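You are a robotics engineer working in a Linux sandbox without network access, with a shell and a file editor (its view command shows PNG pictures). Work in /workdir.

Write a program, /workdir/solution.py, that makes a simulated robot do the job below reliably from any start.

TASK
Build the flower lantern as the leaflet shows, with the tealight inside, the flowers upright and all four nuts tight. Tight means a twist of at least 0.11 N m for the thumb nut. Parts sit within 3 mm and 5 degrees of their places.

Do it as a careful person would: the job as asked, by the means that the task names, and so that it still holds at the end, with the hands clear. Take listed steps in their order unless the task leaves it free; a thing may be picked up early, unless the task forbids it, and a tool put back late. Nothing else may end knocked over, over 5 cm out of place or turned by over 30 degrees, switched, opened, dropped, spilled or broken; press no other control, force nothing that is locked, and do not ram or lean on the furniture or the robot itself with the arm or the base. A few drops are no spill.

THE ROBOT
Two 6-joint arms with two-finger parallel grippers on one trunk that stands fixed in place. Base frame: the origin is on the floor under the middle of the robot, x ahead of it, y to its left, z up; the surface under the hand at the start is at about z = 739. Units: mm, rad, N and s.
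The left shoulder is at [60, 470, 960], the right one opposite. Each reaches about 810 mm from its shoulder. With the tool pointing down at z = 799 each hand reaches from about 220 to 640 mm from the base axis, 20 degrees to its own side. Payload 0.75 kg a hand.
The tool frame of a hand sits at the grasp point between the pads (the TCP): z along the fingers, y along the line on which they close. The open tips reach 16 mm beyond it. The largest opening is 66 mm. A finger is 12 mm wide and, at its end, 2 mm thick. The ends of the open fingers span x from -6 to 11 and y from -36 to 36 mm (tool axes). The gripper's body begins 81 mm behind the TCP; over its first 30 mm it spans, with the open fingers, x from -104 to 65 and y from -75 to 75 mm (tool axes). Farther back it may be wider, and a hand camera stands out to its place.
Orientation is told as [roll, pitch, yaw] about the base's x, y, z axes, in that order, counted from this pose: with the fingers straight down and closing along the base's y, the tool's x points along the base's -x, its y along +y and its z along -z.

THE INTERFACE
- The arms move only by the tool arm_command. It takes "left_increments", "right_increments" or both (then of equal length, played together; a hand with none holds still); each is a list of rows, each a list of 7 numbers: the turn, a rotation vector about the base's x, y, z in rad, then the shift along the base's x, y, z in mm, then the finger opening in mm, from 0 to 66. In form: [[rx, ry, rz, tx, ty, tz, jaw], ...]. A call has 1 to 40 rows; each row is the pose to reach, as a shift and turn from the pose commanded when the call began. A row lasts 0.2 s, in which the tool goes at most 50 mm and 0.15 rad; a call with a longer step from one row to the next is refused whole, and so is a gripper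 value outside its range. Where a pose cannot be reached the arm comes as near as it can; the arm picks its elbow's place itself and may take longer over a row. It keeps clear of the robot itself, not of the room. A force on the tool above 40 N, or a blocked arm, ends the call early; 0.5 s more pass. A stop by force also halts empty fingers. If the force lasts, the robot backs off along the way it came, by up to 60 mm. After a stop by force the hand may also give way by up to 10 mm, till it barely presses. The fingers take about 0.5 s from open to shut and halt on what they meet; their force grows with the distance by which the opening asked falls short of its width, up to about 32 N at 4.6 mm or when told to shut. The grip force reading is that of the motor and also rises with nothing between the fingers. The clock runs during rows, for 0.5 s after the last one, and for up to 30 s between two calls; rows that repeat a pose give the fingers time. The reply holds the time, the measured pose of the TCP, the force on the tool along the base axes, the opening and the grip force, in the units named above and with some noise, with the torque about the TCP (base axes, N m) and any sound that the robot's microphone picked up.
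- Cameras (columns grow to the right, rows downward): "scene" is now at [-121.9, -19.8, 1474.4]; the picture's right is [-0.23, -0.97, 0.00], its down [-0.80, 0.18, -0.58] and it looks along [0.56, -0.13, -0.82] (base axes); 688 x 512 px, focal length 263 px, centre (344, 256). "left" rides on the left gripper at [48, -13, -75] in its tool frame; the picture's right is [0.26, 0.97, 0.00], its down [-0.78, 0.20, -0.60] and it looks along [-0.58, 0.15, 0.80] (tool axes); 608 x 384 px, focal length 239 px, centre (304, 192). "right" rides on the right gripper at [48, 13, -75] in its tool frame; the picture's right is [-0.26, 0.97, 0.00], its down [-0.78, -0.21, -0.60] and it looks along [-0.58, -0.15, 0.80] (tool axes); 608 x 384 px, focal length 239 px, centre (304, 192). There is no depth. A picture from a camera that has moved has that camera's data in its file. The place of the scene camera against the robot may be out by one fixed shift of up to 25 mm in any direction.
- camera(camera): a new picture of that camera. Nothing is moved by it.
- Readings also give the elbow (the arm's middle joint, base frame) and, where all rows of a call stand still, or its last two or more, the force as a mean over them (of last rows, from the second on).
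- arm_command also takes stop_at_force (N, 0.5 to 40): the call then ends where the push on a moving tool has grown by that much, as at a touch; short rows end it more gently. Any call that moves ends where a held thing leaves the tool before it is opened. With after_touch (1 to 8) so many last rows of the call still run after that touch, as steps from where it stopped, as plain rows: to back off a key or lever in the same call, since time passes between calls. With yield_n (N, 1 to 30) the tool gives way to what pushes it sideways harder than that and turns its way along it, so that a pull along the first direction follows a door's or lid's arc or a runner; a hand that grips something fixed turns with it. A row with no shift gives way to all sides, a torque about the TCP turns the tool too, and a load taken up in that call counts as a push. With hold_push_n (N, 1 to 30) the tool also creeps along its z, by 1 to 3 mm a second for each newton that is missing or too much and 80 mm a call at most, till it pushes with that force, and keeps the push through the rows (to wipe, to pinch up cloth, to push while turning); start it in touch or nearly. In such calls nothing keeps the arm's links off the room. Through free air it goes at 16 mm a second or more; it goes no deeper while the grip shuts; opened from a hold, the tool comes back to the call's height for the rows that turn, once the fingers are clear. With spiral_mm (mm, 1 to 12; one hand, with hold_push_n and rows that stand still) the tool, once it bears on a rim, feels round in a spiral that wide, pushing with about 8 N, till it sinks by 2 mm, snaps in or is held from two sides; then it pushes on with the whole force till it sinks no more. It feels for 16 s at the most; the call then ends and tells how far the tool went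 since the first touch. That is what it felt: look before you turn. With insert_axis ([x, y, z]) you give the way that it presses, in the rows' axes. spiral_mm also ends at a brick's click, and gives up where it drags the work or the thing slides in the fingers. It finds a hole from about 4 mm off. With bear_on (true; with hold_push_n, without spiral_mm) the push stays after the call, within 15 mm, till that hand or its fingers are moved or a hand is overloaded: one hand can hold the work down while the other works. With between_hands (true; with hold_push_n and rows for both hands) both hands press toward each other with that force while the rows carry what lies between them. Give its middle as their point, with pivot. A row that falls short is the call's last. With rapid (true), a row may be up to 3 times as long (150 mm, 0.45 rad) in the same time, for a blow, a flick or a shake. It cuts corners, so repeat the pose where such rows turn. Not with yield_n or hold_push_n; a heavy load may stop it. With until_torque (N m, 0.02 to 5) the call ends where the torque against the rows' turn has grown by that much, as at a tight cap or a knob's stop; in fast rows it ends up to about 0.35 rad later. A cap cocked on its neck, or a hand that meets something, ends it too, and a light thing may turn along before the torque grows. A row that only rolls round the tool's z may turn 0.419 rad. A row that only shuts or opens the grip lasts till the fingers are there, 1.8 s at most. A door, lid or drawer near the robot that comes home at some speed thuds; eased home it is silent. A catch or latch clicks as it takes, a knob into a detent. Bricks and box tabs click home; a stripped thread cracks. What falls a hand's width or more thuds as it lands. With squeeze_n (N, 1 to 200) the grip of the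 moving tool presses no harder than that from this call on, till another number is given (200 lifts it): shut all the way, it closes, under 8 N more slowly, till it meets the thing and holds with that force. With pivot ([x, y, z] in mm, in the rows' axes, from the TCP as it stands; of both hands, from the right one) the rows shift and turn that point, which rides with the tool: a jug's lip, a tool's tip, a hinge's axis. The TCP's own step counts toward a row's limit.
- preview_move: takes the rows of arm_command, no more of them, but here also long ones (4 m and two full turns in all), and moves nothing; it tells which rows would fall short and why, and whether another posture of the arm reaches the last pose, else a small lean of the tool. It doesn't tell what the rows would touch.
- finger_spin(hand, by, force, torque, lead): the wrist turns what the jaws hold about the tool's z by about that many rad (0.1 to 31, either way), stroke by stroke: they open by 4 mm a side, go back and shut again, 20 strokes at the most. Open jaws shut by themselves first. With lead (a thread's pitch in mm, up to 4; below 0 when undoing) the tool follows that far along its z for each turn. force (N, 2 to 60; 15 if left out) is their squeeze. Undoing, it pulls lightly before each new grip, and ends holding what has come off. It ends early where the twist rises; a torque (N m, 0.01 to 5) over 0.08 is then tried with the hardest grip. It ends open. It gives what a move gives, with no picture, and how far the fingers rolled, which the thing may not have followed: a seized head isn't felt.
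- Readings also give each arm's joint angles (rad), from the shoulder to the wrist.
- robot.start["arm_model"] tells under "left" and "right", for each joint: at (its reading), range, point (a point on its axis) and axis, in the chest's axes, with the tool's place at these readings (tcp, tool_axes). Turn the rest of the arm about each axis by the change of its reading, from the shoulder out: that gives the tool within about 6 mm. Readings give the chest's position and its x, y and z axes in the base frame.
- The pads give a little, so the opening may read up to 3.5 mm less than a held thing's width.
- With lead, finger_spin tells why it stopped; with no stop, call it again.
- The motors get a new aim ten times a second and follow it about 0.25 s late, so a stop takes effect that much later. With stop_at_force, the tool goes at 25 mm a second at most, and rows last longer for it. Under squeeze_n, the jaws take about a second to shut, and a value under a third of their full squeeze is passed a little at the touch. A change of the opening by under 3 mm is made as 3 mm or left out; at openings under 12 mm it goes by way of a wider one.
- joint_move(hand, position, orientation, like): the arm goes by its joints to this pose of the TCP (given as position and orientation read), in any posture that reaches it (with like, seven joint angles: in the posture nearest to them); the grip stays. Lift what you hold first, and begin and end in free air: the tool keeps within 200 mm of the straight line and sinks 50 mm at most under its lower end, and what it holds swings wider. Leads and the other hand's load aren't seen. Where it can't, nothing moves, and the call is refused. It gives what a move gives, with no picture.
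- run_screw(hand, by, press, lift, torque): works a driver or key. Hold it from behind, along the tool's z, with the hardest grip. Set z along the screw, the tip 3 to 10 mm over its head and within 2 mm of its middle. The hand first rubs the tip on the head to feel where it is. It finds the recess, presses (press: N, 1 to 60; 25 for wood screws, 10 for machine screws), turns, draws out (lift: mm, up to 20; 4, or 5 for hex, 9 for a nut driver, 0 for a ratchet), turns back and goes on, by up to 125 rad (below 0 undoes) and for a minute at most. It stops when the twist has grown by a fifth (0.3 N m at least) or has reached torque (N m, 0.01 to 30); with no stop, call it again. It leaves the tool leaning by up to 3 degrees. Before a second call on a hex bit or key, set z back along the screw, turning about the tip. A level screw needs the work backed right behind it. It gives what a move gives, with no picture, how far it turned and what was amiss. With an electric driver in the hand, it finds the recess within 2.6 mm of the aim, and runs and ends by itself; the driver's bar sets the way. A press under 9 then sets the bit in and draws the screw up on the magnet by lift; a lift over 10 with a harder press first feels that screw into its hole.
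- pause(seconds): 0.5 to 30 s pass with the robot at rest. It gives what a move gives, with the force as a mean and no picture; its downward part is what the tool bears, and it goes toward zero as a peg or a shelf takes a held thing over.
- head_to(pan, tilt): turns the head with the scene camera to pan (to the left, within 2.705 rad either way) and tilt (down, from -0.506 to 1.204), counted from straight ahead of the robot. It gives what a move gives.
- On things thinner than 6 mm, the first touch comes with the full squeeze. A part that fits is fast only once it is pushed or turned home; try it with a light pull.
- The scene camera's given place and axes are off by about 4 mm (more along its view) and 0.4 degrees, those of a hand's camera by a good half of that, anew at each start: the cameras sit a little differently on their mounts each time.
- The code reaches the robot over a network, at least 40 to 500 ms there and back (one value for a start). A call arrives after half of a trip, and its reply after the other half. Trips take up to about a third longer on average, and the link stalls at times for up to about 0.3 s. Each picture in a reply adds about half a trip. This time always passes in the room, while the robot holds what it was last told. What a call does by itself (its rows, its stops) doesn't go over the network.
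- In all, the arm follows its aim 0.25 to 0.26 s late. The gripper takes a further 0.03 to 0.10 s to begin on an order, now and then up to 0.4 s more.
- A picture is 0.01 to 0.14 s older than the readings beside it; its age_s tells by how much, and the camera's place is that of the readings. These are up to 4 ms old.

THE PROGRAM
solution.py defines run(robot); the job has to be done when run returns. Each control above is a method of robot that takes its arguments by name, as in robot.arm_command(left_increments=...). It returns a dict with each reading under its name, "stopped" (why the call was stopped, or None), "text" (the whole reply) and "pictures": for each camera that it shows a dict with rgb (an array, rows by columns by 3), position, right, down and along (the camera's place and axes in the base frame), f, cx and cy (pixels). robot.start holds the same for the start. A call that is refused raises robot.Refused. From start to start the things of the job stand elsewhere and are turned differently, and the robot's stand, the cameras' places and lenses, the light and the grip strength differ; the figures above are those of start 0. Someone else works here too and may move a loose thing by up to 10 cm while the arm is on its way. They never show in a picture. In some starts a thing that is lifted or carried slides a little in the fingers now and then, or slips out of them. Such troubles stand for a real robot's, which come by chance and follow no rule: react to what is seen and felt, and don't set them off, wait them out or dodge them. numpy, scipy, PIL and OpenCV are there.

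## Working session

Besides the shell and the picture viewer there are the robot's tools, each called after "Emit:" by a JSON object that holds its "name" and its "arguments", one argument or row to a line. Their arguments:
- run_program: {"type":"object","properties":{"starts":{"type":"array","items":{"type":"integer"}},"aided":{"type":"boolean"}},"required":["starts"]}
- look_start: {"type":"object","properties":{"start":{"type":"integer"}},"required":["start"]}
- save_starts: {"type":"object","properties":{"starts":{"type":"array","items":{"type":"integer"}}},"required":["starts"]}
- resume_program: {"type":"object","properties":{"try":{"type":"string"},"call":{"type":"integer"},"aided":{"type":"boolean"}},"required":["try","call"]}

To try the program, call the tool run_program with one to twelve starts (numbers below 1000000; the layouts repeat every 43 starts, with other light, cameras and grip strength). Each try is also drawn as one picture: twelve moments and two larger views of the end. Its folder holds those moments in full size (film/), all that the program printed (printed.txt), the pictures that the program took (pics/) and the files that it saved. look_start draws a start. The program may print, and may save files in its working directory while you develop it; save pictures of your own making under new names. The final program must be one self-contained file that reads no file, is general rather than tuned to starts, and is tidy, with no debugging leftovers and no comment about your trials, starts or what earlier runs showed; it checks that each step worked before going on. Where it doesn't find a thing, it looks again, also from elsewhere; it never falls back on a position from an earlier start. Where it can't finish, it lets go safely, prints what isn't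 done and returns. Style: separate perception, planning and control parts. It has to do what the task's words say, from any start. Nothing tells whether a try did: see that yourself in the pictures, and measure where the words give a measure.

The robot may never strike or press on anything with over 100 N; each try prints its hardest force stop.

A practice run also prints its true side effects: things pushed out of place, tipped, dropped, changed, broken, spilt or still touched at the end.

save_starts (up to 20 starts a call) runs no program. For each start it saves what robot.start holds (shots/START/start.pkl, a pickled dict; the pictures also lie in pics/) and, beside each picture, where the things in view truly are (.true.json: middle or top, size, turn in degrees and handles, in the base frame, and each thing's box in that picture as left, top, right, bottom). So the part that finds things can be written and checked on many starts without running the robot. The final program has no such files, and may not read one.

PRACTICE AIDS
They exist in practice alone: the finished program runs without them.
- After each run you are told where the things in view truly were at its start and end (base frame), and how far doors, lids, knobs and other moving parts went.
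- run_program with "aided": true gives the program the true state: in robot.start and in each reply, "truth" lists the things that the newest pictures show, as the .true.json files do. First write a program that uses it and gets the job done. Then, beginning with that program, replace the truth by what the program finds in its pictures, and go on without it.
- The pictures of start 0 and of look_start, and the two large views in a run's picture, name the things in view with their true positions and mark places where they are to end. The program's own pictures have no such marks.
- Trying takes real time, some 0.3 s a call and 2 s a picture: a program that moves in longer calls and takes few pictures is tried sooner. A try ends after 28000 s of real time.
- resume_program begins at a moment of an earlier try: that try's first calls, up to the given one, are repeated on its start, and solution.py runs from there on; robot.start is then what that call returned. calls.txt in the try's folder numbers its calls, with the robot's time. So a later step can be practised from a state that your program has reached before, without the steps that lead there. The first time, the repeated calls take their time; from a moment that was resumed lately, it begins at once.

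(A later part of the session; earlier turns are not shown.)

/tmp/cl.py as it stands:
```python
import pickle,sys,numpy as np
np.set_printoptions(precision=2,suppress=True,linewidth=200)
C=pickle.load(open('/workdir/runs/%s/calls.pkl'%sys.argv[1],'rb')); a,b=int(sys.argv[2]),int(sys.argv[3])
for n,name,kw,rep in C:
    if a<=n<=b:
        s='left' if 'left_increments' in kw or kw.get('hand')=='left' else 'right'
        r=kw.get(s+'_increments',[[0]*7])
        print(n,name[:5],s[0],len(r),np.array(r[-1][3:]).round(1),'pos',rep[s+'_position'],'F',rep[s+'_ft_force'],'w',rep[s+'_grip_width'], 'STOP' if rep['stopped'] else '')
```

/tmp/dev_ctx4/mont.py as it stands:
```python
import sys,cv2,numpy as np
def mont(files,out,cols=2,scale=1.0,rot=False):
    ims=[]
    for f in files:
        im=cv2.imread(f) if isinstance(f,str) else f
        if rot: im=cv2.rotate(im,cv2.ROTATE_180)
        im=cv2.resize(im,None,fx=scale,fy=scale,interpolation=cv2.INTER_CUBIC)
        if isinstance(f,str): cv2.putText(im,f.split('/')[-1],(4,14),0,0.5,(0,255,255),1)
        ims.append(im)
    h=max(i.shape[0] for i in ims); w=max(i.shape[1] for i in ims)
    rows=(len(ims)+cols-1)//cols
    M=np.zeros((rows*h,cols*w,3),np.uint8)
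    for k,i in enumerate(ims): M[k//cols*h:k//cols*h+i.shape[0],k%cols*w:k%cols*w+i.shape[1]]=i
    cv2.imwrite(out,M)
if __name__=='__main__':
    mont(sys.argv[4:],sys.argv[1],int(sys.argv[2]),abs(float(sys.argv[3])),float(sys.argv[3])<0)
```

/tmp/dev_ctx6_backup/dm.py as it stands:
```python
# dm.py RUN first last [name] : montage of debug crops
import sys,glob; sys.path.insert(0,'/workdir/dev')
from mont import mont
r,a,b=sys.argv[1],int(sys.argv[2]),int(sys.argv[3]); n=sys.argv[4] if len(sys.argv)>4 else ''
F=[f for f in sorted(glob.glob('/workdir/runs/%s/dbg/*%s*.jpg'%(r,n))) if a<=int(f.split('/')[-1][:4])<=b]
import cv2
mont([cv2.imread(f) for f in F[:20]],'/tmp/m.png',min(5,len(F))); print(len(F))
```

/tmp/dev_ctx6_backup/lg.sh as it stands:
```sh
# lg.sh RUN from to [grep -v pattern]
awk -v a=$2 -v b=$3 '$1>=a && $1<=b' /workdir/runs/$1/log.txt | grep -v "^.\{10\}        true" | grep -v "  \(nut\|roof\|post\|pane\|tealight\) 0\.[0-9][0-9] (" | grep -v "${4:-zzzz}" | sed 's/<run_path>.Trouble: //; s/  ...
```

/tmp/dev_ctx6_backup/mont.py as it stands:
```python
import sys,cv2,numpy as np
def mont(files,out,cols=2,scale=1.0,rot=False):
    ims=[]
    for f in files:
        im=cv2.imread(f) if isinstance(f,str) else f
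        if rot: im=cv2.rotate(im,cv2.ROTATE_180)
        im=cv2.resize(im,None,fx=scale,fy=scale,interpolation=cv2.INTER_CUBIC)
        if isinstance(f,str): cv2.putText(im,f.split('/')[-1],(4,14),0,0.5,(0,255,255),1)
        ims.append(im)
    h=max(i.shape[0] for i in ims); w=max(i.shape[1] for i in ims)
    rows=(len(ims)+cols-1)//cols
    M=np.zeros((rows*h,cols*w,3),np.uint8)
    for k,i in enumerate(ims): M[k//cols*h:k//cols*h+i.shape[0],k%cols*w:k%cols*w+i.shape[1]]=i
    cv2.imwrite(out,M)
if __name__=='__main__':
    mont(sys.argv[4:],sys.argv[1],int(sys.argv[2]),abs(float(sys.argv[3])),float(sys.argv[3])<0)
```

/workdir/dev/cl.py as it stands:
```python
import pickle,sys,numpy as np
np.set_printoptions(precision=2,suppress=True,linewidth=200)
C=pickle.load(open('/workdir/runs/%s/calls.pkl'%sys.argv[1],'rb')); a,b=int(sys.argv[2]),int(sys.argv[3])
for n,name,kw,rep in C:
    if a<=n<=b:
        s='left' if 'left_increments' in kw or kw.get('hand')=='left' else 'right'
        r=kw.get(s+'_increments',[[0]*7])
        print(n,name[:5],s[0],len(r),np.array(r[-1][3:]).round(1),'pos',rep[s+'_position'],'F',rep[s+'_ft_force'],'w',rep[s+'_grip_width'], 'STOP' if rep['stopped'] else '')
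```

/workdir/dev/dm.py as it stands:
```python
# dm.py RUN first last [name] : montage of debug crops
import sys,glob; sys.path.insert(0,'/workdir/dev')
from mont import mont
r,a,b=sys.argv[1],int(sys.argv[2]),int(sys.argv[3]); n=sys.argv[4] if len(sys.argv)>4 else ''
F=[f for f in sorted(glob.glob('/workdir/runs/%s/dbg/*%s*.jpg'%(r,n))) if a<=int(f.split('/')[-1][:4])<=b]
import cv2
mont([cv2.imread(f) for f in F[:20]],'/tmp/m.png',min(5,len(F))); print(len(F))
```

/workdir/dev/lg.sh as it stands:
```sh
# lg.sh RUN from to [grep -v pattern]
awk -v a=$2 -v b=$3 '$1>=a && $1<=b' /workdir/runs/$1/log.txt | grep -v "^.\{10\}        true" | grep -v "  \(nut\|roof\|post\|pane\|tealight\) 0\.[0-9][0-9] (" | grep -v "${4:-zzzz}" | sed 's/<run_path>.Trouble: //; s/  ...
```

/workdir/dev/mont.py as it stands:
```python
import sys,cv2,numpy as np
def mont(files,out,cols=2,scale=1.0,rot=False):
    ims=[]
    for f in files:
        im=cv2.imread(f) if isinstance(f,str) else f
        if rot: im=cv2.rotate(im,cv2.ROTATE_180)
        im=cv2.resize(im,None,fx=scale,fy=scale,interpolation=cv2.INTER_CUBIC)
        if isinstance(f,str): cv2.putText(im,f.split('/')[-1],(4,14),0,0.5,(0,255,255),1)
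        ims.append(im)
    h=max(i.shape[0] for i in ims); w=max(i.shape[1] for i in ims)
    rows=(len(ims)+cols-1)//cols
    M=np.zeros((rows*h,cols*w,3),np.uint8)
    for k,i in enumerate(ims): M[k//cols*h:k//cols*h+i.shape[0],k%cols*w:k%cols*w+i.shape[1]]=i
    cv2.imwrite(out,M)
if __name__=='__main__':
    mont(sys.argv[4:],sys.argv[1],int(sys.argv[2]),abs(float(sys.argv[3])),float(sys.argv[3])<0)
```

```bash
cd /workdir && for x in "13 580 596" "14 791 805" "21 726 736" "27 62 73"; do set -- $x; echo "== $1"; W=150 bash dev/lg.sh 035_start$1 $2 $3 | grep -v "^ *[0-9]* *[0-9]* *lantern"; python3 dev/cl.py 035_start$1 $(($3-7)) $3 | cut -c1-160; done
```

```text
== 13
 580 764 at seat roof 0 [0 -0 0.3 0.2 -2.1 0.9] 0.85 767
 580 764 sites 0.0 [(439, -142)]
 580 764 BUILD nut (458.8 -328.3 751.5 yaw 14.9 tilt 0.0) seat 1 right 0
 582 771 locate nut (458.7 -328.0 751.5 yaw 14.9 tilt 0.0) [-0.1 0.3 -0 0.1 -0.4 -0 ] 0.93 313
 590 778 at grip [-0.3 -1.5 1.9 -4.7 3.1 -1.3]
 591 779 width 17.1
 592 779 gripped [-0.2 -0 -0 -0.5 4 -0 ] 0.93 165
 594 781 held [-0.1 -0.1 0.4 0.1 1.8 1.2] 0.95 162
 594 781 reversal -0.78
 595 783 STOP stopped in row 3 (right hand): the held thing left the tool; the commanded pose is now the measured one
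 596 784 TROUBLE the right arm was stopped: stopped in row 3 (right hand): the held thing left the tool; the commanded pose is now the measured one ['
589 arm_c r 1 [ 0.3  0.3  0.  34. ] pos [462.9, -323.7, 767.9] F [-1.8, 0.0, 2.0] w 33.8 
590 arm_c r 1 [ 0.3  0.3  0.  34. ] pos [463.8, -321.8, 767.9] F [1.4, -0.1, 1.1] w 33.8 
591 arm_c r 1 [0. 0. 0. 0.] pos [463.9, -322.5, 767.9] F [-1.7, -0.2, 3.7] w 17.1 
593 arm_c r 5 [ 8.   3.2 42.4  0. ] pos [464.3, -321.9, 792.3] F [-0.5, -0.1, -4.4] w 17.1 
595 arm_c r 29 [-22.4 241.  128.4   0. ] pos [463.9, -321.0, 872.8] F [-1.1, -0.6, -0.5] w 0.0 STOP
596 joint r 1 [0 0 0 0] pos [463.8, -320.2, 873.1] F [1.8, -0.5, 0.6] w 0.0 
== 14
 791 1104 locate nut (563.2 326.8 751.5 yaw -90.3 tilt 0.0) [0.8 -0.8 -0.4 -0.3 -0.7 0 ] 0.96 263
 791 1104 sites 0.3 [(353, -48)]
 791 1104 BUILD nut (563.2 326.8 751.5 yaw -90.3 tilt 0.0) seat 1 left 0
 793 1109 locate nut (563.7 326.8 752.0 yaw -90.3 tilt 0.0) [0.5 0.1 0.5 0.5 1.4 -0 ] 0.87 315
 801 1117 at grip [1.6 -0.8 0.3 -5.6 -22.7 1.3]
 802 1118 width 17.0
 803 1118 gripped [-0 -0.1 -0.1 -0.3 6.8 0.7] 0.96 171
 804 1121 STOP stopped in row 5 (left hand): the held thing left the tool; the commanded pose is now the measured one
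 805 1122 TROUBLE the left arm was stopped: stopped in row 5 (left hand): the held thing left the tool; the commanded pose is now the measured one ['w
798 arm_c l 1 [-2.   0.1 -0.  34. ] pos [563.8, 328.5, 769.1] F [-4.3, 1.2, 0.4] w 34.0 
799 arm_c l 1 [-0.6  0.7  0.  34. ] pos [563.6, 329.0, 769.0] F [0.1, 0.8, 1.2] w 34.0 
800 arm_c l 1 [-0.7 -0.2 -0.  34. ] pos [563.4, 329.1, 768.8] F [-0.4, 0.1, 1.4] w 34.0 
801 arm_c l 1 [-0.5 -0.  -0.  34. ] pos [560.8, 329.9, 768.3] F [-6.1, 0.8, -0.4] w 34.0 
802 arm_c l 1 [0. 0. 0. 0.] pos [560.8, 330.0, 768.2] F [0.3, -0.2, 3.2] w 17.0 
804 arm_c l 5 [ 5.7 -1.5 45.2  0. ] pos [559.4, 330.5, 791.3] F [2.3, -0.7, 0.6] w 0.0 STOP
805 joint l 1 [0 0 0 0] pos [559.3, 330.5, 791.2] F [1.5, -0.1, 0.3] w 0.0 
== 21
 726 1100 sites 0.0 [(309, -53)]
 726 1100 BUILD nut (238.3 -169.7 750.6 yaw 29.6 tilt 0.1) seat 1 right 0
 729 1112 locate nut (237.5 -169.7 750.5 yaw 29.6 tilt 0.0) [-0.8 -0 -0.1 -1.5 -1.1 0 ] 0.83 306
 732 1116 at grip [-0.4 0.6 0.4 0.6 2.8 1.6]
 733 1117 width 17.9
 734 1117 gripped [-0.2 0.1 0.3 -1 8.1 0.1] 0.81 168
 735 1120 STOP stopped in row 5 (right hand): the held thing left the tool; the commanded pose is now the measured one
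 736 1121 TROUBLE the right arm was stopped: stopped in row 5 (right hand): the held thing left the tool; the commanded pose is now the measured one [
730 arm_c r 4 [ -0.5   0.  -23.4  34. ] pos [238.0, -168.3, 788.9] F [0.5, 0.7, 2.4] w 33.9 
731 arm_c r 3 [  0.3   0.3 -16.9  34. ] pos [238.0, -167.9, 772.4] F [0.4, 1.1, 2.6] w 33.9 
732 arm_c r 1 [ 0.8  0.5 -4.9 34. ] pos [239.3, -167.9, 767.1] F [0.8, 0.1, 2.7] w 33.9 
733 arm_c r 1 [0. 0. 0. 0.] pos [239.3, -167.5, 766.9] F [1.9, 1.2, 5.4] w 17.9 
735 arm_c r 5 [ 4.1  7.8 38.6  0. ] pos [238.3, -167.1, 792.0] F [-0.5, -0.8, -0.3] w 0.0 STOP
736 joint r 1 [0 0 0 0] pos [238.1, -167.3, 792.1] F [-1.0, 0.0, -1.3] w 0.0 
== 27
 62 97 sites 26.1 [(354, 69), (354, 69), (354, -191), (354, -191), (354, -191)]
 62 97 SHIFT nut (330.8 11.1 744.6 yaw -0.0 tilt 0.8) -> (303.9 -330.1 733.5 yaw -0.0 tilt 0.0) right 0 4.9
 64 131 locate nut (330.6 10.9 744.0 yaw -0.0 tilt 0.1) [-0.2 -0.2 -0.7 8.2 11.5 -0.1] 0.94 318
 67 136 at grip [0.2 0.6 -0.2 2 -1 4.4]
 68 137 width 18.1
 69 137 gripped [-0.2 0.3 -0.2 -0.4 4.6 -0.2] 0.89 183
 71 140 held [0 -0 -0.1 -0.2 1.4 -1.7] 0.95 183
 71 140 reversal -0.58
 72 142 STOP stopped in row 5 (right hand): the held thing left the tool; the commanded pose is now the measured one
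 73 143 TROUBLE the right arm was stopped: stopped in row 5 (right hand): the held thing left the tool; the commanded pose is now the measured one ['w
66 arm_c r 4 [  2.1   3.9 -13.5  34. ] pos [331.6, 11.5, 775.0] F [-6.1, -8.3, 0.7] w 33.9 
67 arm_c r 1 [ 0.1  0.5 -4.4 34. ] pos [331.2, 11.0, 770.8] F [-5.3, -8.1, 1.1] w 33.9 
68 arm_c r 1 [0. 0. 0. 0.] pos [332.0, 12.3, 770.9] F [-1.4, -2.8, 5.4] w 18.1 
70 arm_c r 5 [ 2.7  4.9 49.9  0. ] pos [332.5, 11.8, 792.9] F [0.1, 1.5, -4.8] w 18.1 
72 arm_c r 17 [ -33.  -351.4  -40.3    0. ] pos [339.3, -3.3, 914.8] F [-6.0, -8.7, -1.8] w 0.0 STOP
73 joint r 1 [0 0 0 0] pos [338.8, -2.3, 914.1] F [0.1, 0.7, 0.0] w 0.0 
```

```bash
cd /workdir && for x in "17 62 78" "25 405 424" "30 80 97" "26 975 990" "26 1100 1116"; do set -- $x; echo "== $1"; W=170 bash dev/lg.sh 035_start$1 $2 $3 | tail -14; done
```

```text
== 17
 76 135 lantern (455.0 -20.9 747.9 yaw 19.1 tilt 0.2) [3.1 0.9 0.6 2.4 -2.6 45.1] 0.33 751
 76 135 lantern (445.7 -34.1 747.0 yaw 3.0 tilt 0.0) [-6.2 -12.3 -0.4 0.3 0.4 -235.9] 0.23 755
 76 135 lantern (457.6 -7.9 747.3 yaw 32.1 tilt 0.0) [5.7 13.9 -0 0.9 -0 271.5] 0.20 872
 76 135 lantern (440.3 -37.2 747.1 yaw -2.9 tilt 0.0) [-11.6 -15.4 -0.3 -0.2 0.3 -340 ] 0.22 756
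 76 135 lantern (458.5 -3.8 747.3 yaw 36.5 tilt 0.0) [6.6 18 -0.1 -0.4 -0.2 347.7] 0.17 839
 77 137 drag [0 1.3 -0.5 5.5 2.6 1.5] [5.3 -8.5 -1.4] 4.0
 78 137 lantern (431.2 -4.5 747.3 yaw 2.2 tilt 0.1) [0.4 -4.2 -0.1 2.4 1 -52.8] 0.46 722
 78 137 lantern (431.3 -4.5 747.2 yaw 2.2 tilt 0.2) [0.4 -4.3 -0.1 2.5 1.2 -52.9] 0.46 722
 78 137 lantern (435.1 1.2 747.5 yaw 9.1 tilt 0.1) [4.3 1.5 0.2 0.7 -2.3 67.6] 0.24 729
 78 137 lantern (423.4 -10.8 746.9 yaw -7.9 tilt 0.0) [-7.4 -10.6 -0.4 0.5 0 -230.1] 0.23 762
 78 137 lantern (437.9 9.2 747.8 yaw 17.4 tilt 0.0) [7 9.5 0.5 0.4 -0.6 211.4] 0.25 768
 78 137 lantern (417.0 -12.9 747.5 yaw -13.9 tilt 0.1) [-13.9 -12.7 0.1 0.7 -0.5 -335 ] 0.23 776
 78 137 lantern (439.9 12.7 746.9 yaw 21.5 tilt 0.0) [9.1 13 -0.5 0.2 -0.2 283.6] 0.22 777
 78 137 TROUBLE the lantern is not where it was ['work', 'step', 'step', 'move_lantern', 'drag', 'locate_lantern']
== 25
 409 602 lantern (392.6 -76.3 750.7 yaw 12.7 tilt 0.1) [0.8 0.2 0 0.1 5.1 6.8] 0.79 2324
 409 602 at seat pane 2 [-0.1 0.4 1.1 -0.1 3.4 1.1] 0.90 307
 409 602 sites 2.0 [(393, -76), (393, -76)]
 409 602 BUILD roof (408.1 274.7 751.0 yaw 7.7 tilt 0.2) seat 0 left 25
 412 611 locate roof (408.4 274.1 751.4 yaw 7.7 tilt 0.2) [0.3 -0.6 0.4 -0.1 0.7 -0.5] 0.80 891
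 415 615 at grip [0.6 0.2 0.3 4.9 -0.2 0.4]
 416 617 width 30.4
 417 617 gripped [-0.7 -0 0.8 -8.2 0.6 8.2] 0.67 489
 419 619 held [-0 0.1 0.1 1.5 0.3 0.1] 0.67 489
 421 623 held [0.1 0.1 0 1.7 0.9 0.8] 0.74 489
 421 623 lantern (390.7 -76.5 750.9 yaw 12.1 tilt 0.2) [-2 -0.2 0.2 4.1 0.2 -11.4] 0.68 859
 424 626 held [-0.5 -0 0.2 0.4 -13.2 -0.4] 0.67 480
 424 626 lantern (391.5 -79.3 751.0 yaw 12.7 tilt 0.1) [0.8 -2.7 0.1 -2.9 0.7 10.6] 0.35 109
 424 626 TROUBLE the lantern is not where it was ['work', 'step', 'step', 'build', 'feed', 'hover', 'locate_lantern']
== 30
 88 158 sites 14.7 [(387, 33), (387, -87), (387, -87), (387, -87)]
 88 158 DRAG (467.1 -26.5 748.9 yaw -6.4 tilt 0.1) [-80 60 0.] 5 of 5 left [-40 40 65.] 10
 91 170 lantern (466.7 -27.4 748.9 yaw -6.5 tilt 0.1) [-0.4 -0.9 0 -0.1 -0.3 -1.4] 0.69 1358
 94 174 at grip [0 -0 0 0.5 -2 0.9]
 95 175 width 4.1
 96 177 drag [-5 -2.7 -0.9 -2.5 5.6 -7.4] [8.9 -8.6 -0.6] 3.8
 97 177 lantern (446.7 -31.6 748.4 yaw 2.4 tilt 0.1) [-4.9 -6.9 -0.5 -1.2 0.1 -152 ] 0.42 600
 97 177 lantern (446.2 -31.5 749.0 yaw 2.2 tilt 0.2) [-5.4 -6.8 0.1 -3 2.8 -156.2] 0.47 607
 97 177 lantern (457.0 -20.3 748.4 yaw 17.9 tilt 0.0) [5.3 4.4 -0.5 -0.6 0.3 119.4] 0.25 605
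 97 177 lantern (446.5 -33.0 747.4 yaw 1.3 tilt 0.2) [-5.2 -8.3 -1.6 -3 -1.8 -171.7] 0.40 618
 97 177 lantern (455.8 -13.9 749.2 yaw 22.6 tilt 0.0) [4.2 10.8 0.3 -0.2 0.4 200.9] 0.20 685
 97 177 lantern (438.7 -40.0 747.7 yaw -9.3 tilt 0.1) [-13 -15.3 -1.2 -2.6 -0.3 -356.3] 0.24 617
 97 177 lantern (458.6 -6.2 748.6 yaw 31.0 tilt 0.0) [6.9 18.5 -0.3 -0.6 0 347.8] 0.16 725
 97 177 TROUBLE the lantern is not where it was ['work', 'step', 'step', 'move_lantern', 'drag', 'locate_lantern']
== 26
 975 1348 more q6 2.57 0.15 [-2.1 -2.7 4 ]
 976 1349 more q6 2.60 0.18 [-1.6 -3.4 4 ]
 977 1350 more q6 2.62 0.19 [-2.3 -3.3 3.6]
 978 1351 more q6 2.64 0.18 [-1.6 -2.2 3.1]
 979 1352 more q6 2.66 0.24 [-2.4 -1.9 5.1]
 979 1352 turned 37.632067353872586 0.2430367244288603 [-2.4 -1.9 5.1] True
 983 1355 lantern (334.5 -73.0 748.5 yaw -12.6 tilt 0.3) [0.9 -0.3 0.8 -4 1.1 -12.9] 0.79 1081
 983 1355 sites 0.0 [(335, -73)]
 983 1355 sites 12.2 [(375, -33)]
 983 1355 DRAG (334.5 -73.0 748.5 yaw -12.6 tilt 0.3) [40 40 0.] 3 of 3 right [0 0 128.] 5
 985 1365 lantern (333.5 -72.1 746.8 yaw -12.9 tilt 0.4) [-1 0.9 -1.7 0.5 1.4 -5.3] 0.68 1258
 987 1368 at grip [-0.5 0.1 -11.8 -6.6 5.8 -3.2]
 988 1369 width 33.2
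 988 1369 TROUBLE the grip missed the base ['work', 'step', 'step', 'move_lantern', 'drag', 'grasp', 'shut_on']
== 26
1102 1532 DRAG (334.1 -71.7 747.8 yaw -12.7 tilt 0.5) [40 40 0.] 3 of 3 right [0 0 128.] 5
1104 1550 lantern (334.0 -71.6 746.9 yaw -12.9 tilt 0.4) [-0.1 0.1 -0.9 -2.6 3.2 -3 ] 0.67 1277
1108 1556 at grip [-0.8 -0.9 -1.2 -10.3 0.6 -12.5]
1109 1556 width 30.2
1110 1558 drag [3.4 -2.8 -10.9 -15 3 2.2] [-11.1 -9.4 12 ] 30.0
1111 1560 drag [5.9 -8 -17.2 -32.6 13.4 -6.1] [-10.3 -7 14.6] 29.8
1116 1566 lantern (364.5 -15.3 746.6 yaw -12.6 tilt 0.0) [-3.7 8.2 -0.2 -0.4 -0.4 4.2] 0.05 1282
1116 1566 lantern (369.6 -29.7 747.8 yaw -20.0 tilt 0.1) [1.5 -6.2 1 1.5 1.2 -124.2] 0.06 1131
1116 1566 lantern (371.1 -28.5 746.0 yaw -4.4 tilt 0.1) [3 -5 -0.8 0.9 0.4 148.8] 0.06 1249
1116 1566 lantern (368.3 -24.8 747.0 yaw -25.8 tilt 0.0) [0.2 -1.3 0.1 -0.4 -0.4 -224.6] 0.04 1111
1116 1566 lantern (370.3 -29.0 747.7 yaw 3.6 tilt 0.0) [2.1 -5.5 0.8 -0.2 0.7 287.8] 0.07 1271
1116 1566 lantern (361.9 -15.8 745.8 yaw -37.3 tilt 0.0) [-6.3 7.7 -1 0.2 0.3 -425.6] 0.05 1053
1116 1566 lantern (372.7 -27.0 746.2 yaw 8.4 tilt 0.0) [4.6 -3.5 -0.7 -0.5 0.2 371.7] 0.07 1252
1116 1566 TROUBLE the lantern is not where it was ['work', 'step', 'step', 'move_lantern', 'drag', 'locate_lantern']
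```

```bash
cd /workdir && for x in "22 835 862" "25 525 547"; do set -- $x; echo "== $1"; W=170 bash dev/lg.sh 035_start$1 $2 $3 | tail -14; done; python3 - <<'E'
import cv2,glob,numpy as np
fs=[]
for r,n in ((22,862),(25,547),(17,78),(30,97)):
    g=sorted(glob.glob('runs/035_start%d/dbg/*.jpg'%r)); g=[f for f in g if int(f.split('/')[-1][:4])<=n][-2:]; fs+=g
ims=[cv2.imread(f) for f in fs]
cv2.imwrite('/tmp/m.png',np.vstack([np.hstack(ims[:4]),np.hstack(ims[4:])]))
E
```

```text
== 22
 835 1194 turned 10.774335028692114 -0.006799247926146152 [5 9.3 2.1] False
 840 1200 nut gap 5.17 [-1.8 4 -0.4] 0.65 [0.35 -1.72 21.54]
 844 1204 settled [-0.9 1.6 -3.5 -9.1 -2 0 ] [0 -0.4 -1.1 -11 11.8 -3.2]
 845 1205 width 17.0
 846 1209 turned 16.148290741407834 -0.0017732890024618607 [-1.5 -1.6 -0.1] False
 851 1214 nut gap 5.06 [-1.1 0.4 0.5] 0.66 [0.49 -0.93 16.35]
 855 1218 settled [-0.2 1 1.7 -8.2 10.5 0 ] [0.2 0.4 -0.3 -10.5 8.5 -0.3]
 856 1220 width 17.0
 857 1223 turned 21.528687670361776 -0.007499259455306579 [-1.8 -4.1 -3.1] False
 862 1229 nut gap 2.89 [1.6 3.3 -1.6] 0.40 [3.57 2.17 22.66]
 862 1229 TROUBLE the nut isn't seen on its rod ['work', 'step', 'step', 'build', 'screw_on', 'screw_down', 'regrip']
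== 25
 528 791 nut gap 3.97 [0.5 -0.2 -0.3] 0.71 [0.07 0.32 16.07]
 529 793 settled [0.3 -0.3 1.9 -2 14.7 -0 ] [0.4 -0.1 -0.9 -5.5 9 -9.9]
 530 794 width 17.1
 531 798 turned 10.780244289655293 0.014944147105899058 [-2.4 -1.6 -0.6] False
 536 803 nut gap 3.98 [2.5 -1 0.6] 0.75 [1.34 0.58 20.54]
 540 807 settled [1.5 0.1 -2.5 -4.3 8.2 0 ] [-0.1 1.7 4.3 -6.2 7.2 2.1]
 541 809 width 17.7
 542 812 turned 16.1621281469553 0.002057077158899686 [-5 -7.3 -3.8] False
 547 818 nut gap 4.61 [-1.8 2.8 1.2] 0.21 [-2.05 -5.94 17.43]
 547 818 TROUBLE the nut isn't seen on its rod ['work', 'step', 'step', 'build', 'screw_on', 'screw_down', 'regrip']
```

View /tmp/m.png

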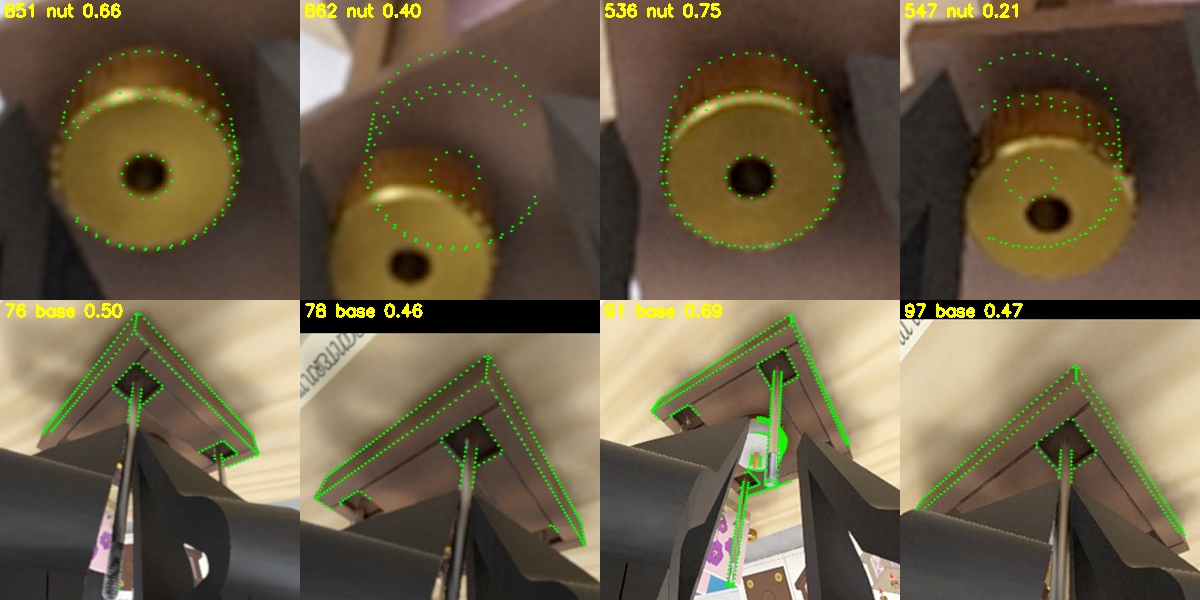

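```bash
cd /workdir && W=150 bash dev/lg.sh 035_start30 175 282 "lantern" | cut -c1-150 | head -70
```

```text
 178 314 sites 11.0 [(388, 29), (388, -91), (388, -91), (388, -91)]
 178 314 BUILD post (571.1 259.7 749.8 yaw 91.1 tilt 0.3) seat 3 left 25
 180 320 locate post (571.3 260.0 749.6 yaw 90.4 tilt 0.2) [0.2 0.3 -0.3 -0.1 2.2 -11.9] 0.89 959
 183 325 at grip [-0.6 -0.8 -0.3 -0.8 4.6 -3.4]
 184 326 width 17.0
 185 326 gripped [-0.1 -0.8 -0.8 -1.9 0.7 -39.6] 0.93 819
 187 328 held [-0.4 0 -0.1 2.3 -8.3 11.2] 0.93 819
 189 332 held [0.2 0 0.1 -3.2 1.9 -10.8] 0.66 816
 192 336 held [-0 0.2 0.1 -2 0.4 -2.1] 0.67 816
 196 340 above [-1.9 0.5 -1.5 2.4 4.3 4.5] [-7.4 7.5 -2 ] [0.81 1.53 -0.97 -0.8 0.98 0.72]
 197 342 in -8.7 [2.4 -1.6 1.5]
 200 348 down [0.6 1.4 -1.5 5.4 2.9 3.9] [1.5 -1.8 2.2]
 202 350 held [0.2 0.4 -0.2 -3.3 7 5.3] 0.76 825
 203 352 above [-0.3 -0.1 -0.2 -1.3 -1.7 0.3] [0.7 -1.8 1.3] [0.81 1.53 -0.97 -0.8 0.98 0.72]
 204 353 in -0.8 [1.2 1 9.1]
 207 357 held [1 -0.1 -0.3 3.8 13.1 11.2] 0.73 830
 210 361 above [0.5 0.1 0.3 1.9 -3.7 2.9] [6 -6.6 -1.3] [0.81 1.53 -0.97 -0.8 0.98 0.72]
 211 363 in -1.6 [-4 5.4 7.7]
 214 366 held [0.6 0.1 -0.6 0.2 9.7 4.4] 0.73 838
 217 371 above [-0 0.6 -0.1 0.4 -6.2 3.1] [-7.4 9.1 -0.6] [0.81 1.53 -0.97 -0.8 0.98 0.72]
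 218 373 in -1.3 [1.5 -0.1 11.1]
 221 376 held [1.1 0.1 -0.7 -8.3 21.2 -20 ] 0.77 839
 223 379 above [-0.6 0.2 -0.4 3.6 1.6 3 ] [8.4 -9.4 0.3] [0.81 1.53 -0.97 -0.8 0.98 0.72]
 224 381 in -1.2 [0.3 3.1 7.4]
 227 385 held [1.1 0.1 -0.5 0.2 19.5 1.1] 0.77 855
 231 390 above [-0.8 0.1 -0.2 7.9 -2.7 0.1] [4.6 -3.9 -2.8] [0.81 1.53 -0.97 -0.8 0.98 0.72]
 232 392 in -0.9 [-4.3 5.9 8.2]
 235 395 held [0.4 0.1 -0.7 -2.4 14 -6.3] 0.83 859
 236 398 above [-0.6 -0.4 -0.5 -2.8 -1 -5.8] [1.1 -0.1 1.4] [0.81 1.53 -0.97 -0.8 0.98 0.72]
 237 399 in -0.5 [0.1 0.4 9.4]
 240 403 held [1.5 -0.3 -0.8 3.6 26.1 -2.1] 0.82 865
 244 408 above [-0.2 0.4 0.7 3.8 0.5 -9.3] [0.7 -2.5 -3 ] [0.81 1.53 -0.97 -0.8 0.98 0.72]
 245 410 in -0.8 [-8.2 8.2 7.2]
 248 413 held [1.3 -0.1 -1 0.3 24.4 -3 ] 0.85 871
 250 416 above [0.5 0.5 1.2 0.7 -3.4 -0.2] [1.2 -1.8 3.4] [0.81 1.53 -0.97 -0.8 0.98 0.72]
 251 418 in -0.5 [-0.1 1.4 8.7]
 254 422 held [1.5 -0 -0.9 0.1 24.6 -1.5] 0.84 873
 258 426 above [0.6 -0.5 -0.4 1.7 -4 7.6] [6.1 -5.4 -3.1] [0.81 1.53 -0.97 -0.8 0.98 0.72]
 259 429 in -0.8 [-1.8 3.7 9.1]
 262 432 held [1.6 0.1 -1.4 0.7 31.5 4.6] 0.86 875
 266 438 above [2.2 -1.6 -0.6 -5.6 -7.3 0.2] [2.4 -0.7 -2.8] [0.81 1.53 -0.97 -0.8 0.98 0.72]
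 267 440 in -0.3 [-2.7 4.2 9.2]
 270 443 held [1.7 0.2 -0.3 -1.1 19 3.4] 0.84 881
 272 446 above [-0.1 -0.3 0.9 2.9 -6.1 -3 ] [5.2 -4.5 -2.7] [0.81 1.53 -0.97 -0.8 0.98 0.72]
 273 448 in -1.7 [-1.5 3.1 8.4]
 276 452 held [0.8 0 -2.1 0 26.4 1.7] 0.87 855
 277 454 above [-0.6 0.1 -0.7 -3.1 -0.4 -0.3] [2 -1.2 2.6] [0.81 1.53 -0.97 -0.8 0.98 0.72]
 278 456 in -0.5 [-1.9 2.7 9.2]
 279 458 TROUBLE the post doesn't go in ['work', 'step', 'step', 'build', 'lower', 'feed']
```

```bash
cd /workdir && cat dev/p4_fit.py
```

```text
# ======================================================================================
# Perception: fitting a shape to the edges in pictures
# ======================================================================================

HUE_STRESSED = 2 * np.eye(3) - np.ones((3, 3)) / 3  # so that shadows count for less


def spread_of(shift, turn):
    """Covariance of a pose from the deviations along and about the three axes."""
    return np.diag(np.r_[np.broadcast_to(shift, 3), np.broadcast_to(turn, 3)] ** 2.0)


def carried(spread, lever):
    """The covariance of a pose whose origin lies by lever from that of the given one."""
    transfer = np.eye(6)
    transfer[:3, 3:] = np.cross(np.eye(3), lever).T
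    return transfer @ spread @ transfer.T


class Fit:
    """A fitted pose and its covariance; support is the share of the expected edges that was
    found, and seen is their length in pixels."""

    def __init__(self, T, spread, support=0.0, seen=0.0):
        self.pose, self.spread, self.support, self.seen = T, spread, support, seen


def sample(image, pixels, interpolation=cv2.INTER_LINEAR):
    pixels = pixels.astype(np.float32)
    return cv2.remap(image, pixels[..., 0], pixels[..., 1], interpolation, borderMode=cv2.BORDER_REPLICATE)


def expected_edges(shape, T, view, others, held):
    """Where the view should show edges of the shape at T (in the tool's frame if it is held):
    pixels, normals, colours, whether they are outline, lengths, and slopes by a step of T."""
    frame = view.tool if held else np.eye(4)
    world = frame @ T
    eye = apply(inverse(world), view.eye)
    points, along, outward, colours = shape.outline(eye)
    pixels, depth = view.project(apply(world, points))
    keep = (depth > 30) & (sample(view.free, pixels[None], cv2.INTER_NEAREST)[0] > 0)
    keep[keep] = ~shape.hides(points[keep], eye)
    for other in others:
        if keep.any():
            into = inverse(other.pose)
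            keep[keep] = ~other.shape.hides(apply(into @ world, points[keep]), apply(into, view.eye))
    points, along, outward, colours, pixels, depth = (a[keep] for a in (points, along, outward, colours, pixels, depth))
    way = view.project(apply(world, points + along))[0] - pixels
    normals = unit(way) @ [[0, 1], [-1, 0]]
    aside = ((view.project(apply(world, points + outward))[0] - pixels) * normals).sum(1)
    normals[aside < 0] *= -1
    slant = -(normals * (pixels - view.centre)).sum(1) / view.f
    by_shift = np.c_[normals, slant] * (view.f / depth)[:, None] @ view.camera[:3, :3].T @ frame[:3, :3]
    slopes = np.c_[by_shift, np.cross(points @ T[:3, :3].T, by_shift)]
    return pixels, normals, colours, outward.any(1), np.linalg.norm(way, axis=1) * shape.spacing, slopes


def edges_across(view, pixels, normals, colours, is_outline, reach, count):
    """Offsets and strengths of the likeliest edges along each normal."""
    offsets = np.arange(-reach - 1.5, reach + 1.6, 0.5)
    places = pixels[:, None] + offsets[:, None] * normals[:, None]
    along = (normals @ [[0, 1], [-1, 0]])[:, None]
    image = view.rgb.astype(np.float32)
    profile = sum(sample(image, places + k * along, cv2.INTER_CUBIC) for k in (-0.9, 0, 0.9)) / 3
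    change = np.linalg.norm((profile[:, 2:] - profile[:, :-2]) @ HUE_STRESSED, axis=2)
    own = np.zeros(places.shape[:2])
    for colour in np.unique(colours):
        own[colours == colour] = sample(view.colours[colour], places[colours == colour]) / 255
    before, here, after = change[:, 1:-3], change[:, 2:-2], change[:, 3:-1]
    contrast = here / (profile[:, 3:-3].mean(2) + 25)
    inner, outer = own[:, :-6], own[:, 6:]
    plain = (colours == COLOURS.index("any"))[:, None]
    suits = np.where(is_outline[:, None], inner * (1 - 0.5 * outer * ~plain), 0.6 * np.maximum(inner, outer))
    strengths = contrast ** 2 / (contrast ** 2 + 0.15 ** 2) * (0.1 + 0.9 * suits) * ((here >= before) & (here > after))
    strengths *= sample(view.free, places[:, 3:-3], cv2.INTER_NEAREST)
    peaks = offsets[3:-3] + 0.25 * (before - after) / np.minimum(before - 2 * here + after, -1e-6)
    best = np.argsort(-strengths, axis=1)[:, :count]
    return np.take_along_axis(peaks, best, 1), np.take_along_axis(strengths, best, 1)


def group_edges(members, T, view, others, held):
    """expected_edges of several parts whose poses are given in the frame T."""
    placed, rows = [Part(member.shape, T @ member.pose) for member in members], []
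    for part in placed:
        *row, slopes = expected_edges(part.shape, part.pose, view, [*others, *(p for p in placed if p is not part)], held)
        slopes[:, 3:] += np.cross(part.pose[:3, 3] - T[:3, 3], slopes[:, :3])
        rows.append((*row, slopes))
    return [np.concatenate(column) for column in zip(*rows)]


def fit_shape(shape, guess, spread, views, others=(), held=False, riders=()):
    """The pose near the guess at which the edges of the shape, and of the parts that ride on it,
    lie best on those in the views.

    A seventh unknown, by how many pixels outlines seem too wide, is fitted along.
    """
    members = [Part(shape, np.eye(4)), *riders]
    prior = np.zeros((7, 7))
    prior[:6, :6], prior[6, 6] = spread + 1e-10 * np.eye(6), 0.2 ** 2
    firmness, T = np.linalg.inv(prior), guess
    for wide in (True, False, False):
        rows = []
        for view in views:
            pixels, normals, colours, is_outline, lengths, slopes = group_edges(members, T, view, others, held)
            if len(pixels) >= 8:
                doubt = np.sqrt(np.percentile((slopes @ spread * slopes).sum(1), 90))
                reach = np.clip(round(2.5 * doubt), 3, 28) if wide else 3
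                lengths = np.minimum(lengths, 3.0)
                rows.append((np.c_[slopes, is_outline], lengths, lengths / max(6.0, lengths.sum() / 80), np.full(len(pixels), reach),
                             *edges_across(view, pixels, normals, colours, is_outline, reach, 5 if wide else 3)))
        if not rows:
            return Fit(guess, spread)
        slopes, lengths, weights, reach, peaks, strengths = (np.concatenate(column) for column in zip(*rows))
        back = np.r_[difference(guess, T), 0]
        steps, blurs = np.zeros((1, 7)), (0.9, 0.7, 0.6, 0.6)

        def matches(blur):
            misses = peaks.astype(np.float32) - (steps @ slopes.T).astype(np.float32)[..., None]
            return strengths.astype(np.float32) * np.exp(-0.5 * np.minimum((misses / np.float32(blur)) ** 2, 50))

        def best(blur, count):
            gain = np.log1p(matches(blur).max(2) / 0.2) @ weights
            return steps[np.argsort(0.5 * ((steps - back) @ firmness * (steps - back)).sum(1) - gain)[:count]]

        if wide:
            blur = max(1.0, np.median(reach) / 6)
            draws = np.random.default_rng(0).normal(size=(int(np.clip(4e5 / len(peaks), 60, 40 * np.median(reach))), 7))
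            steps = np.vstack([steps, 1.2 * draws @ np.linalg.cholesky(prior).T])
            steps, blurs = best(blur, 10), np.geomspace(blur, 0.7, 8)
        for blur in blurs:
            shares = matches(blur)
            shares = shares / (shares.sum(2, keepdims=True) + 0.15) * (weights / (0.6 * blur) ** 2)[:, None]
            normal = (slopes.T * shares.sum(2)[:, None]) @ slopes + firmness
            steps = np.linalg.solve(normal, ((shares * peaks).sum(2) @ slopes + firmness @ back)[..., None])[..., 0]
        steps = best(0.7, 1)
        T = moved(T, steps[0, :6])
    found = np.minimum(matches(0.8)[0].max(1) / 0.4, 1)
    counts = lengths * (0.4 + 0.6 * slopes[:, 6])
    return Fit(T, np.linalg.inv(normal[0])[:6, :6], found @ counts / counts.sum(), lengths.sum())


def fit_racked(guess, shift, views, others):
    """Fits a pane that stands on its edge in a rack, where it may lean either way."""
    own = np.kron(np.eye(2), levelled(guess)[:3, :3])
    spread = own @ spread_of([shift, shift / 2, 0.7], [0.025, 0.003, 0.015]) @ own.T
    guesses = [levelled(guess) @ pose(axes=rot_x(lean)) for lean in (0.075, -0.075, 0)]
    return max((fit_shape(PANE, T, spread, views, others) for T in guesses), key=lambda fit: fit.support)


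def fit_held(shape, held, view, pivoted=False):
    """Fits a part in the tool's frame; between the pads it may have slid down, or turned if it was pushed.
    Where that doesn't explain the view, the part is looked for farther off."""
    pads = np.array([2.0, 0.0, 8.0])
    down = unit(-view.tool[2, :3] * [1, 0, 1])

    def search(best, spread, margin, *offsets):
        for turn, aside, slide in itertools.product(*offsets):
            guess = pose(pads + slide * down + [aside, 0, 0], rot_y(turn)) @ pose(-pads) @ held
            fit = fit_shape(shape, guess, carried(spread, guess[:3, 3] - pads), [view], held=True)
            if best is None or fit.support > best.support + margin:
                best = fit
            if best.support > 0.9:
                break
        return best

    spread = spread_of([0.5, 0.3, 0.5], [0.004, 0.03 if pivoted else 0.003 if shape is NUT else 0.015, 0.004 if shape is PANE else 0.02])
    spread[:3, :3] += 2.5 ** 2 * np.outer(down, down)
    near = search(None, spread, 0.08, (0, -0.1, 0.1, -0.2, 0.2) if pivoted else (0,), (0,), (0, 6, 12))
    if near.support > (0.72 if shape is PANE else 0.55) or shape is NUT:
        return near
    far = search(None, spread + spread_of([2.5, 0, 1.5], [0, 0.035, 0]), 0.02, (0, -0.1, 0.1), (0, -7, 7), (0, 9, -7))
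    return far if far.support > near.support + 0.12 else near


def signs_of_reversal(view, T):
    """Above 0 if the view shows a nut to be the other way up than at T, below 0 if it is that way up,
    and 0 if neither face is seen well. Only the underside, which takes the thread, is countersunk."""
    facing = unit(apply(inverse(T), view.eye) - NUT.middle)[2]
    if abs(facing) < 0.5:
        return 0.0
    centres, image = box(*[np.linspace(-0.6, 0.6, 7)] * 2, (NUT_HEIGHT * (facing > 0),)), view.rgb.astype(np.float32)

    def rim(radius):
        inner, outer = (sample(image, view.project(apply(T, centres[:, None] + r * ring_directions(32)))[0], cv2.INTER_CUBIC)
                        for r in (radius - 0.3, radius + 0.3))
        return np.median(np.linalg.norm(outer - inner, axis=2), axis=1).max()

    countersunk = (rim(NUT_COUNTERSINK) - rim(NUT_COUNTERSINK + 1.5)) / (rim(NUT_BORE) + 1e-3)
    return np.sign(facing) * (min(countersunk, 1.0) - 0.5)
```

```bash
cd /workdir && awk '$1>=186 && $1<=236' runs/035_start30/log.txt | grep -A1 "held\|lantern" | grep -v "^--" | cut -c1-140 | head -50; python3 dev/dm.py 035_start30 189 240
```

```text
 187  328    held [-0.4  0.  -0.1  2.3 -8.3 11.2] 0.93 819
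 187  328         true [576.0, 255.0, 820.0] -90.0 1 mine-true [-4.4  5.1  0.6]
 189  332    held [  0.2   0.    0.1  -3.2   1.9 -10.8] 0.66 816
 189  332         true [434.0, 82.0, 934.0] -175.0 0 mine-true [-2.6  2.3  0.1]
 189  332    lantern (386.2 29.0 749.3 yaw 6.1 tilt 0.1) [-1.4  0.4  0.4 -0.3  3.9 -8.9] 0.86 1081
 189  332         true [389.0, 26.0, 809.0] -84.0 0 mine-true [-2.8  2.9 -0.2]
 192  336    held [-0.   0.2  0.1 -2.   0.4 -2.1] 0.67 816
 192  336         true [433.0, -9.0, 920.0] -176.0 0 mine-true [-2.5  1.4  0.1]
 192  336    lantern (386.4 28.6 749.2 yaw 5.7 tilt 0.2) [ 0.2 -0.4 -0.1  2.1 -0.9 -7.1] 0.94 102
 192  336         true [389.0, 26.0, 809.0] -84.0 0 mine-true [-2.6  2.4 -0.3]
 202  350    held [ 0.2  0.4 -0.2 -3.3  7.   5.3] 0.76 825
 202  350         true [432.0, -9.0, 820.0] -177.0 1 mine-true [-2.3  2.3 -0.1]
 202  350    lantern (386.1 28.9 748.7 yaw 5.1 tilt 0.1) [ -0.3   0.3  -0.5  -1.5   0.1 -10.1] 0.92 513
 202  350         true [389.0, 26.0, 809.0] -85.0 0 mine-true [-2.9  2.8 -0.8]
 207  357    held [ 1.  -0.1 -0.3  3.8 13.1 11.2] 0.73 830
 207  357         true [433.0, -10.0, 822.0] -177.0 1 mine-true [-2.7  1.9 -0.8]
 207  357    lantern (386.2 29.0 748.9 yaw 4.8 tilt 0.0) [ 0.   0.1  0.2 -0.9  0.  -6.1] 0.92 486
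 207  357         true [389.0, 27.0, 809.0] -85.0 0 mine-true [-2.8  1.9 -0.6]
 214  366    held [ 0.6  0.1 -0.6  0.2  9.7  4.4] 0.73 838
 214  366         true [433.0, -11.0, 825.0] -177.0 0 mine-true [-2.6  2.6 -0.8]
 214  366    lantern (386.6 28.5 748.9 yaw 4.2 tilt 0.1) [ 0.4 -0.4 -0.1  1.3  0.  -9.8] 0.93 429
 214  366         true [389.0, 26.0, 809.0] -86.0 0 mine-true [-2.4  2.4 -0.7]
 221  376    held [  1.1   0.1  -0.7  -8.3  21.2 -20. ] 0.77 839
 221  376         true [433.0, -11.0, 822.0] -177.0 1 mine-true [-2.5  1.9 -0. ]
 221  376    lantern (386.8 28.5 749.0 yaw 4.1 tilt 0.2) [ 0.2  0.   0.2  0.8  1.1 -2.2] 0.94 462
 221  376         true [390.0, 26.0, 809.0] -86.0 0 mine-true [-3.2  2.4 -0.5]
 227  385    held [ 1.1  0.1 -0.5  0.2 19.5  1.1] 0.77 855
 227  385         true [432.0, -9.0, 821.0] -178.0 1 mine-true [-2.9  1.  -1. ]
 227  385    lantern (386.3 29.1 748.4 yaw 4.2 tilt 0.2) [-0.5  0.6 -0.6 -0.2 -2.4  2.3] 0.94 486
 227  385         true [389.0, 27.0, 809.0] -86.0 0 mine-true [-2.8  1.9 -1.1]
 235  395    held [ 0.4  0.1 -0.7 -2.4 14.  -6.3] 0.83 859
 235  395         true [431.0, -10.0, 821.0] -178.0 1 mine-true [-2.1  1.6  0.3]
 235  395    lantern (386.2 29.4 748.5 yaw 3.9 tilt 0.1) [-0.1  0.4  0.1 -1.2  0.8 -5.3] 0.94 458
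 235  395         true [389.0, 27.0, 809.0] -86.0 0 mine-true [-2.9  2.4 -1. ]
18
```

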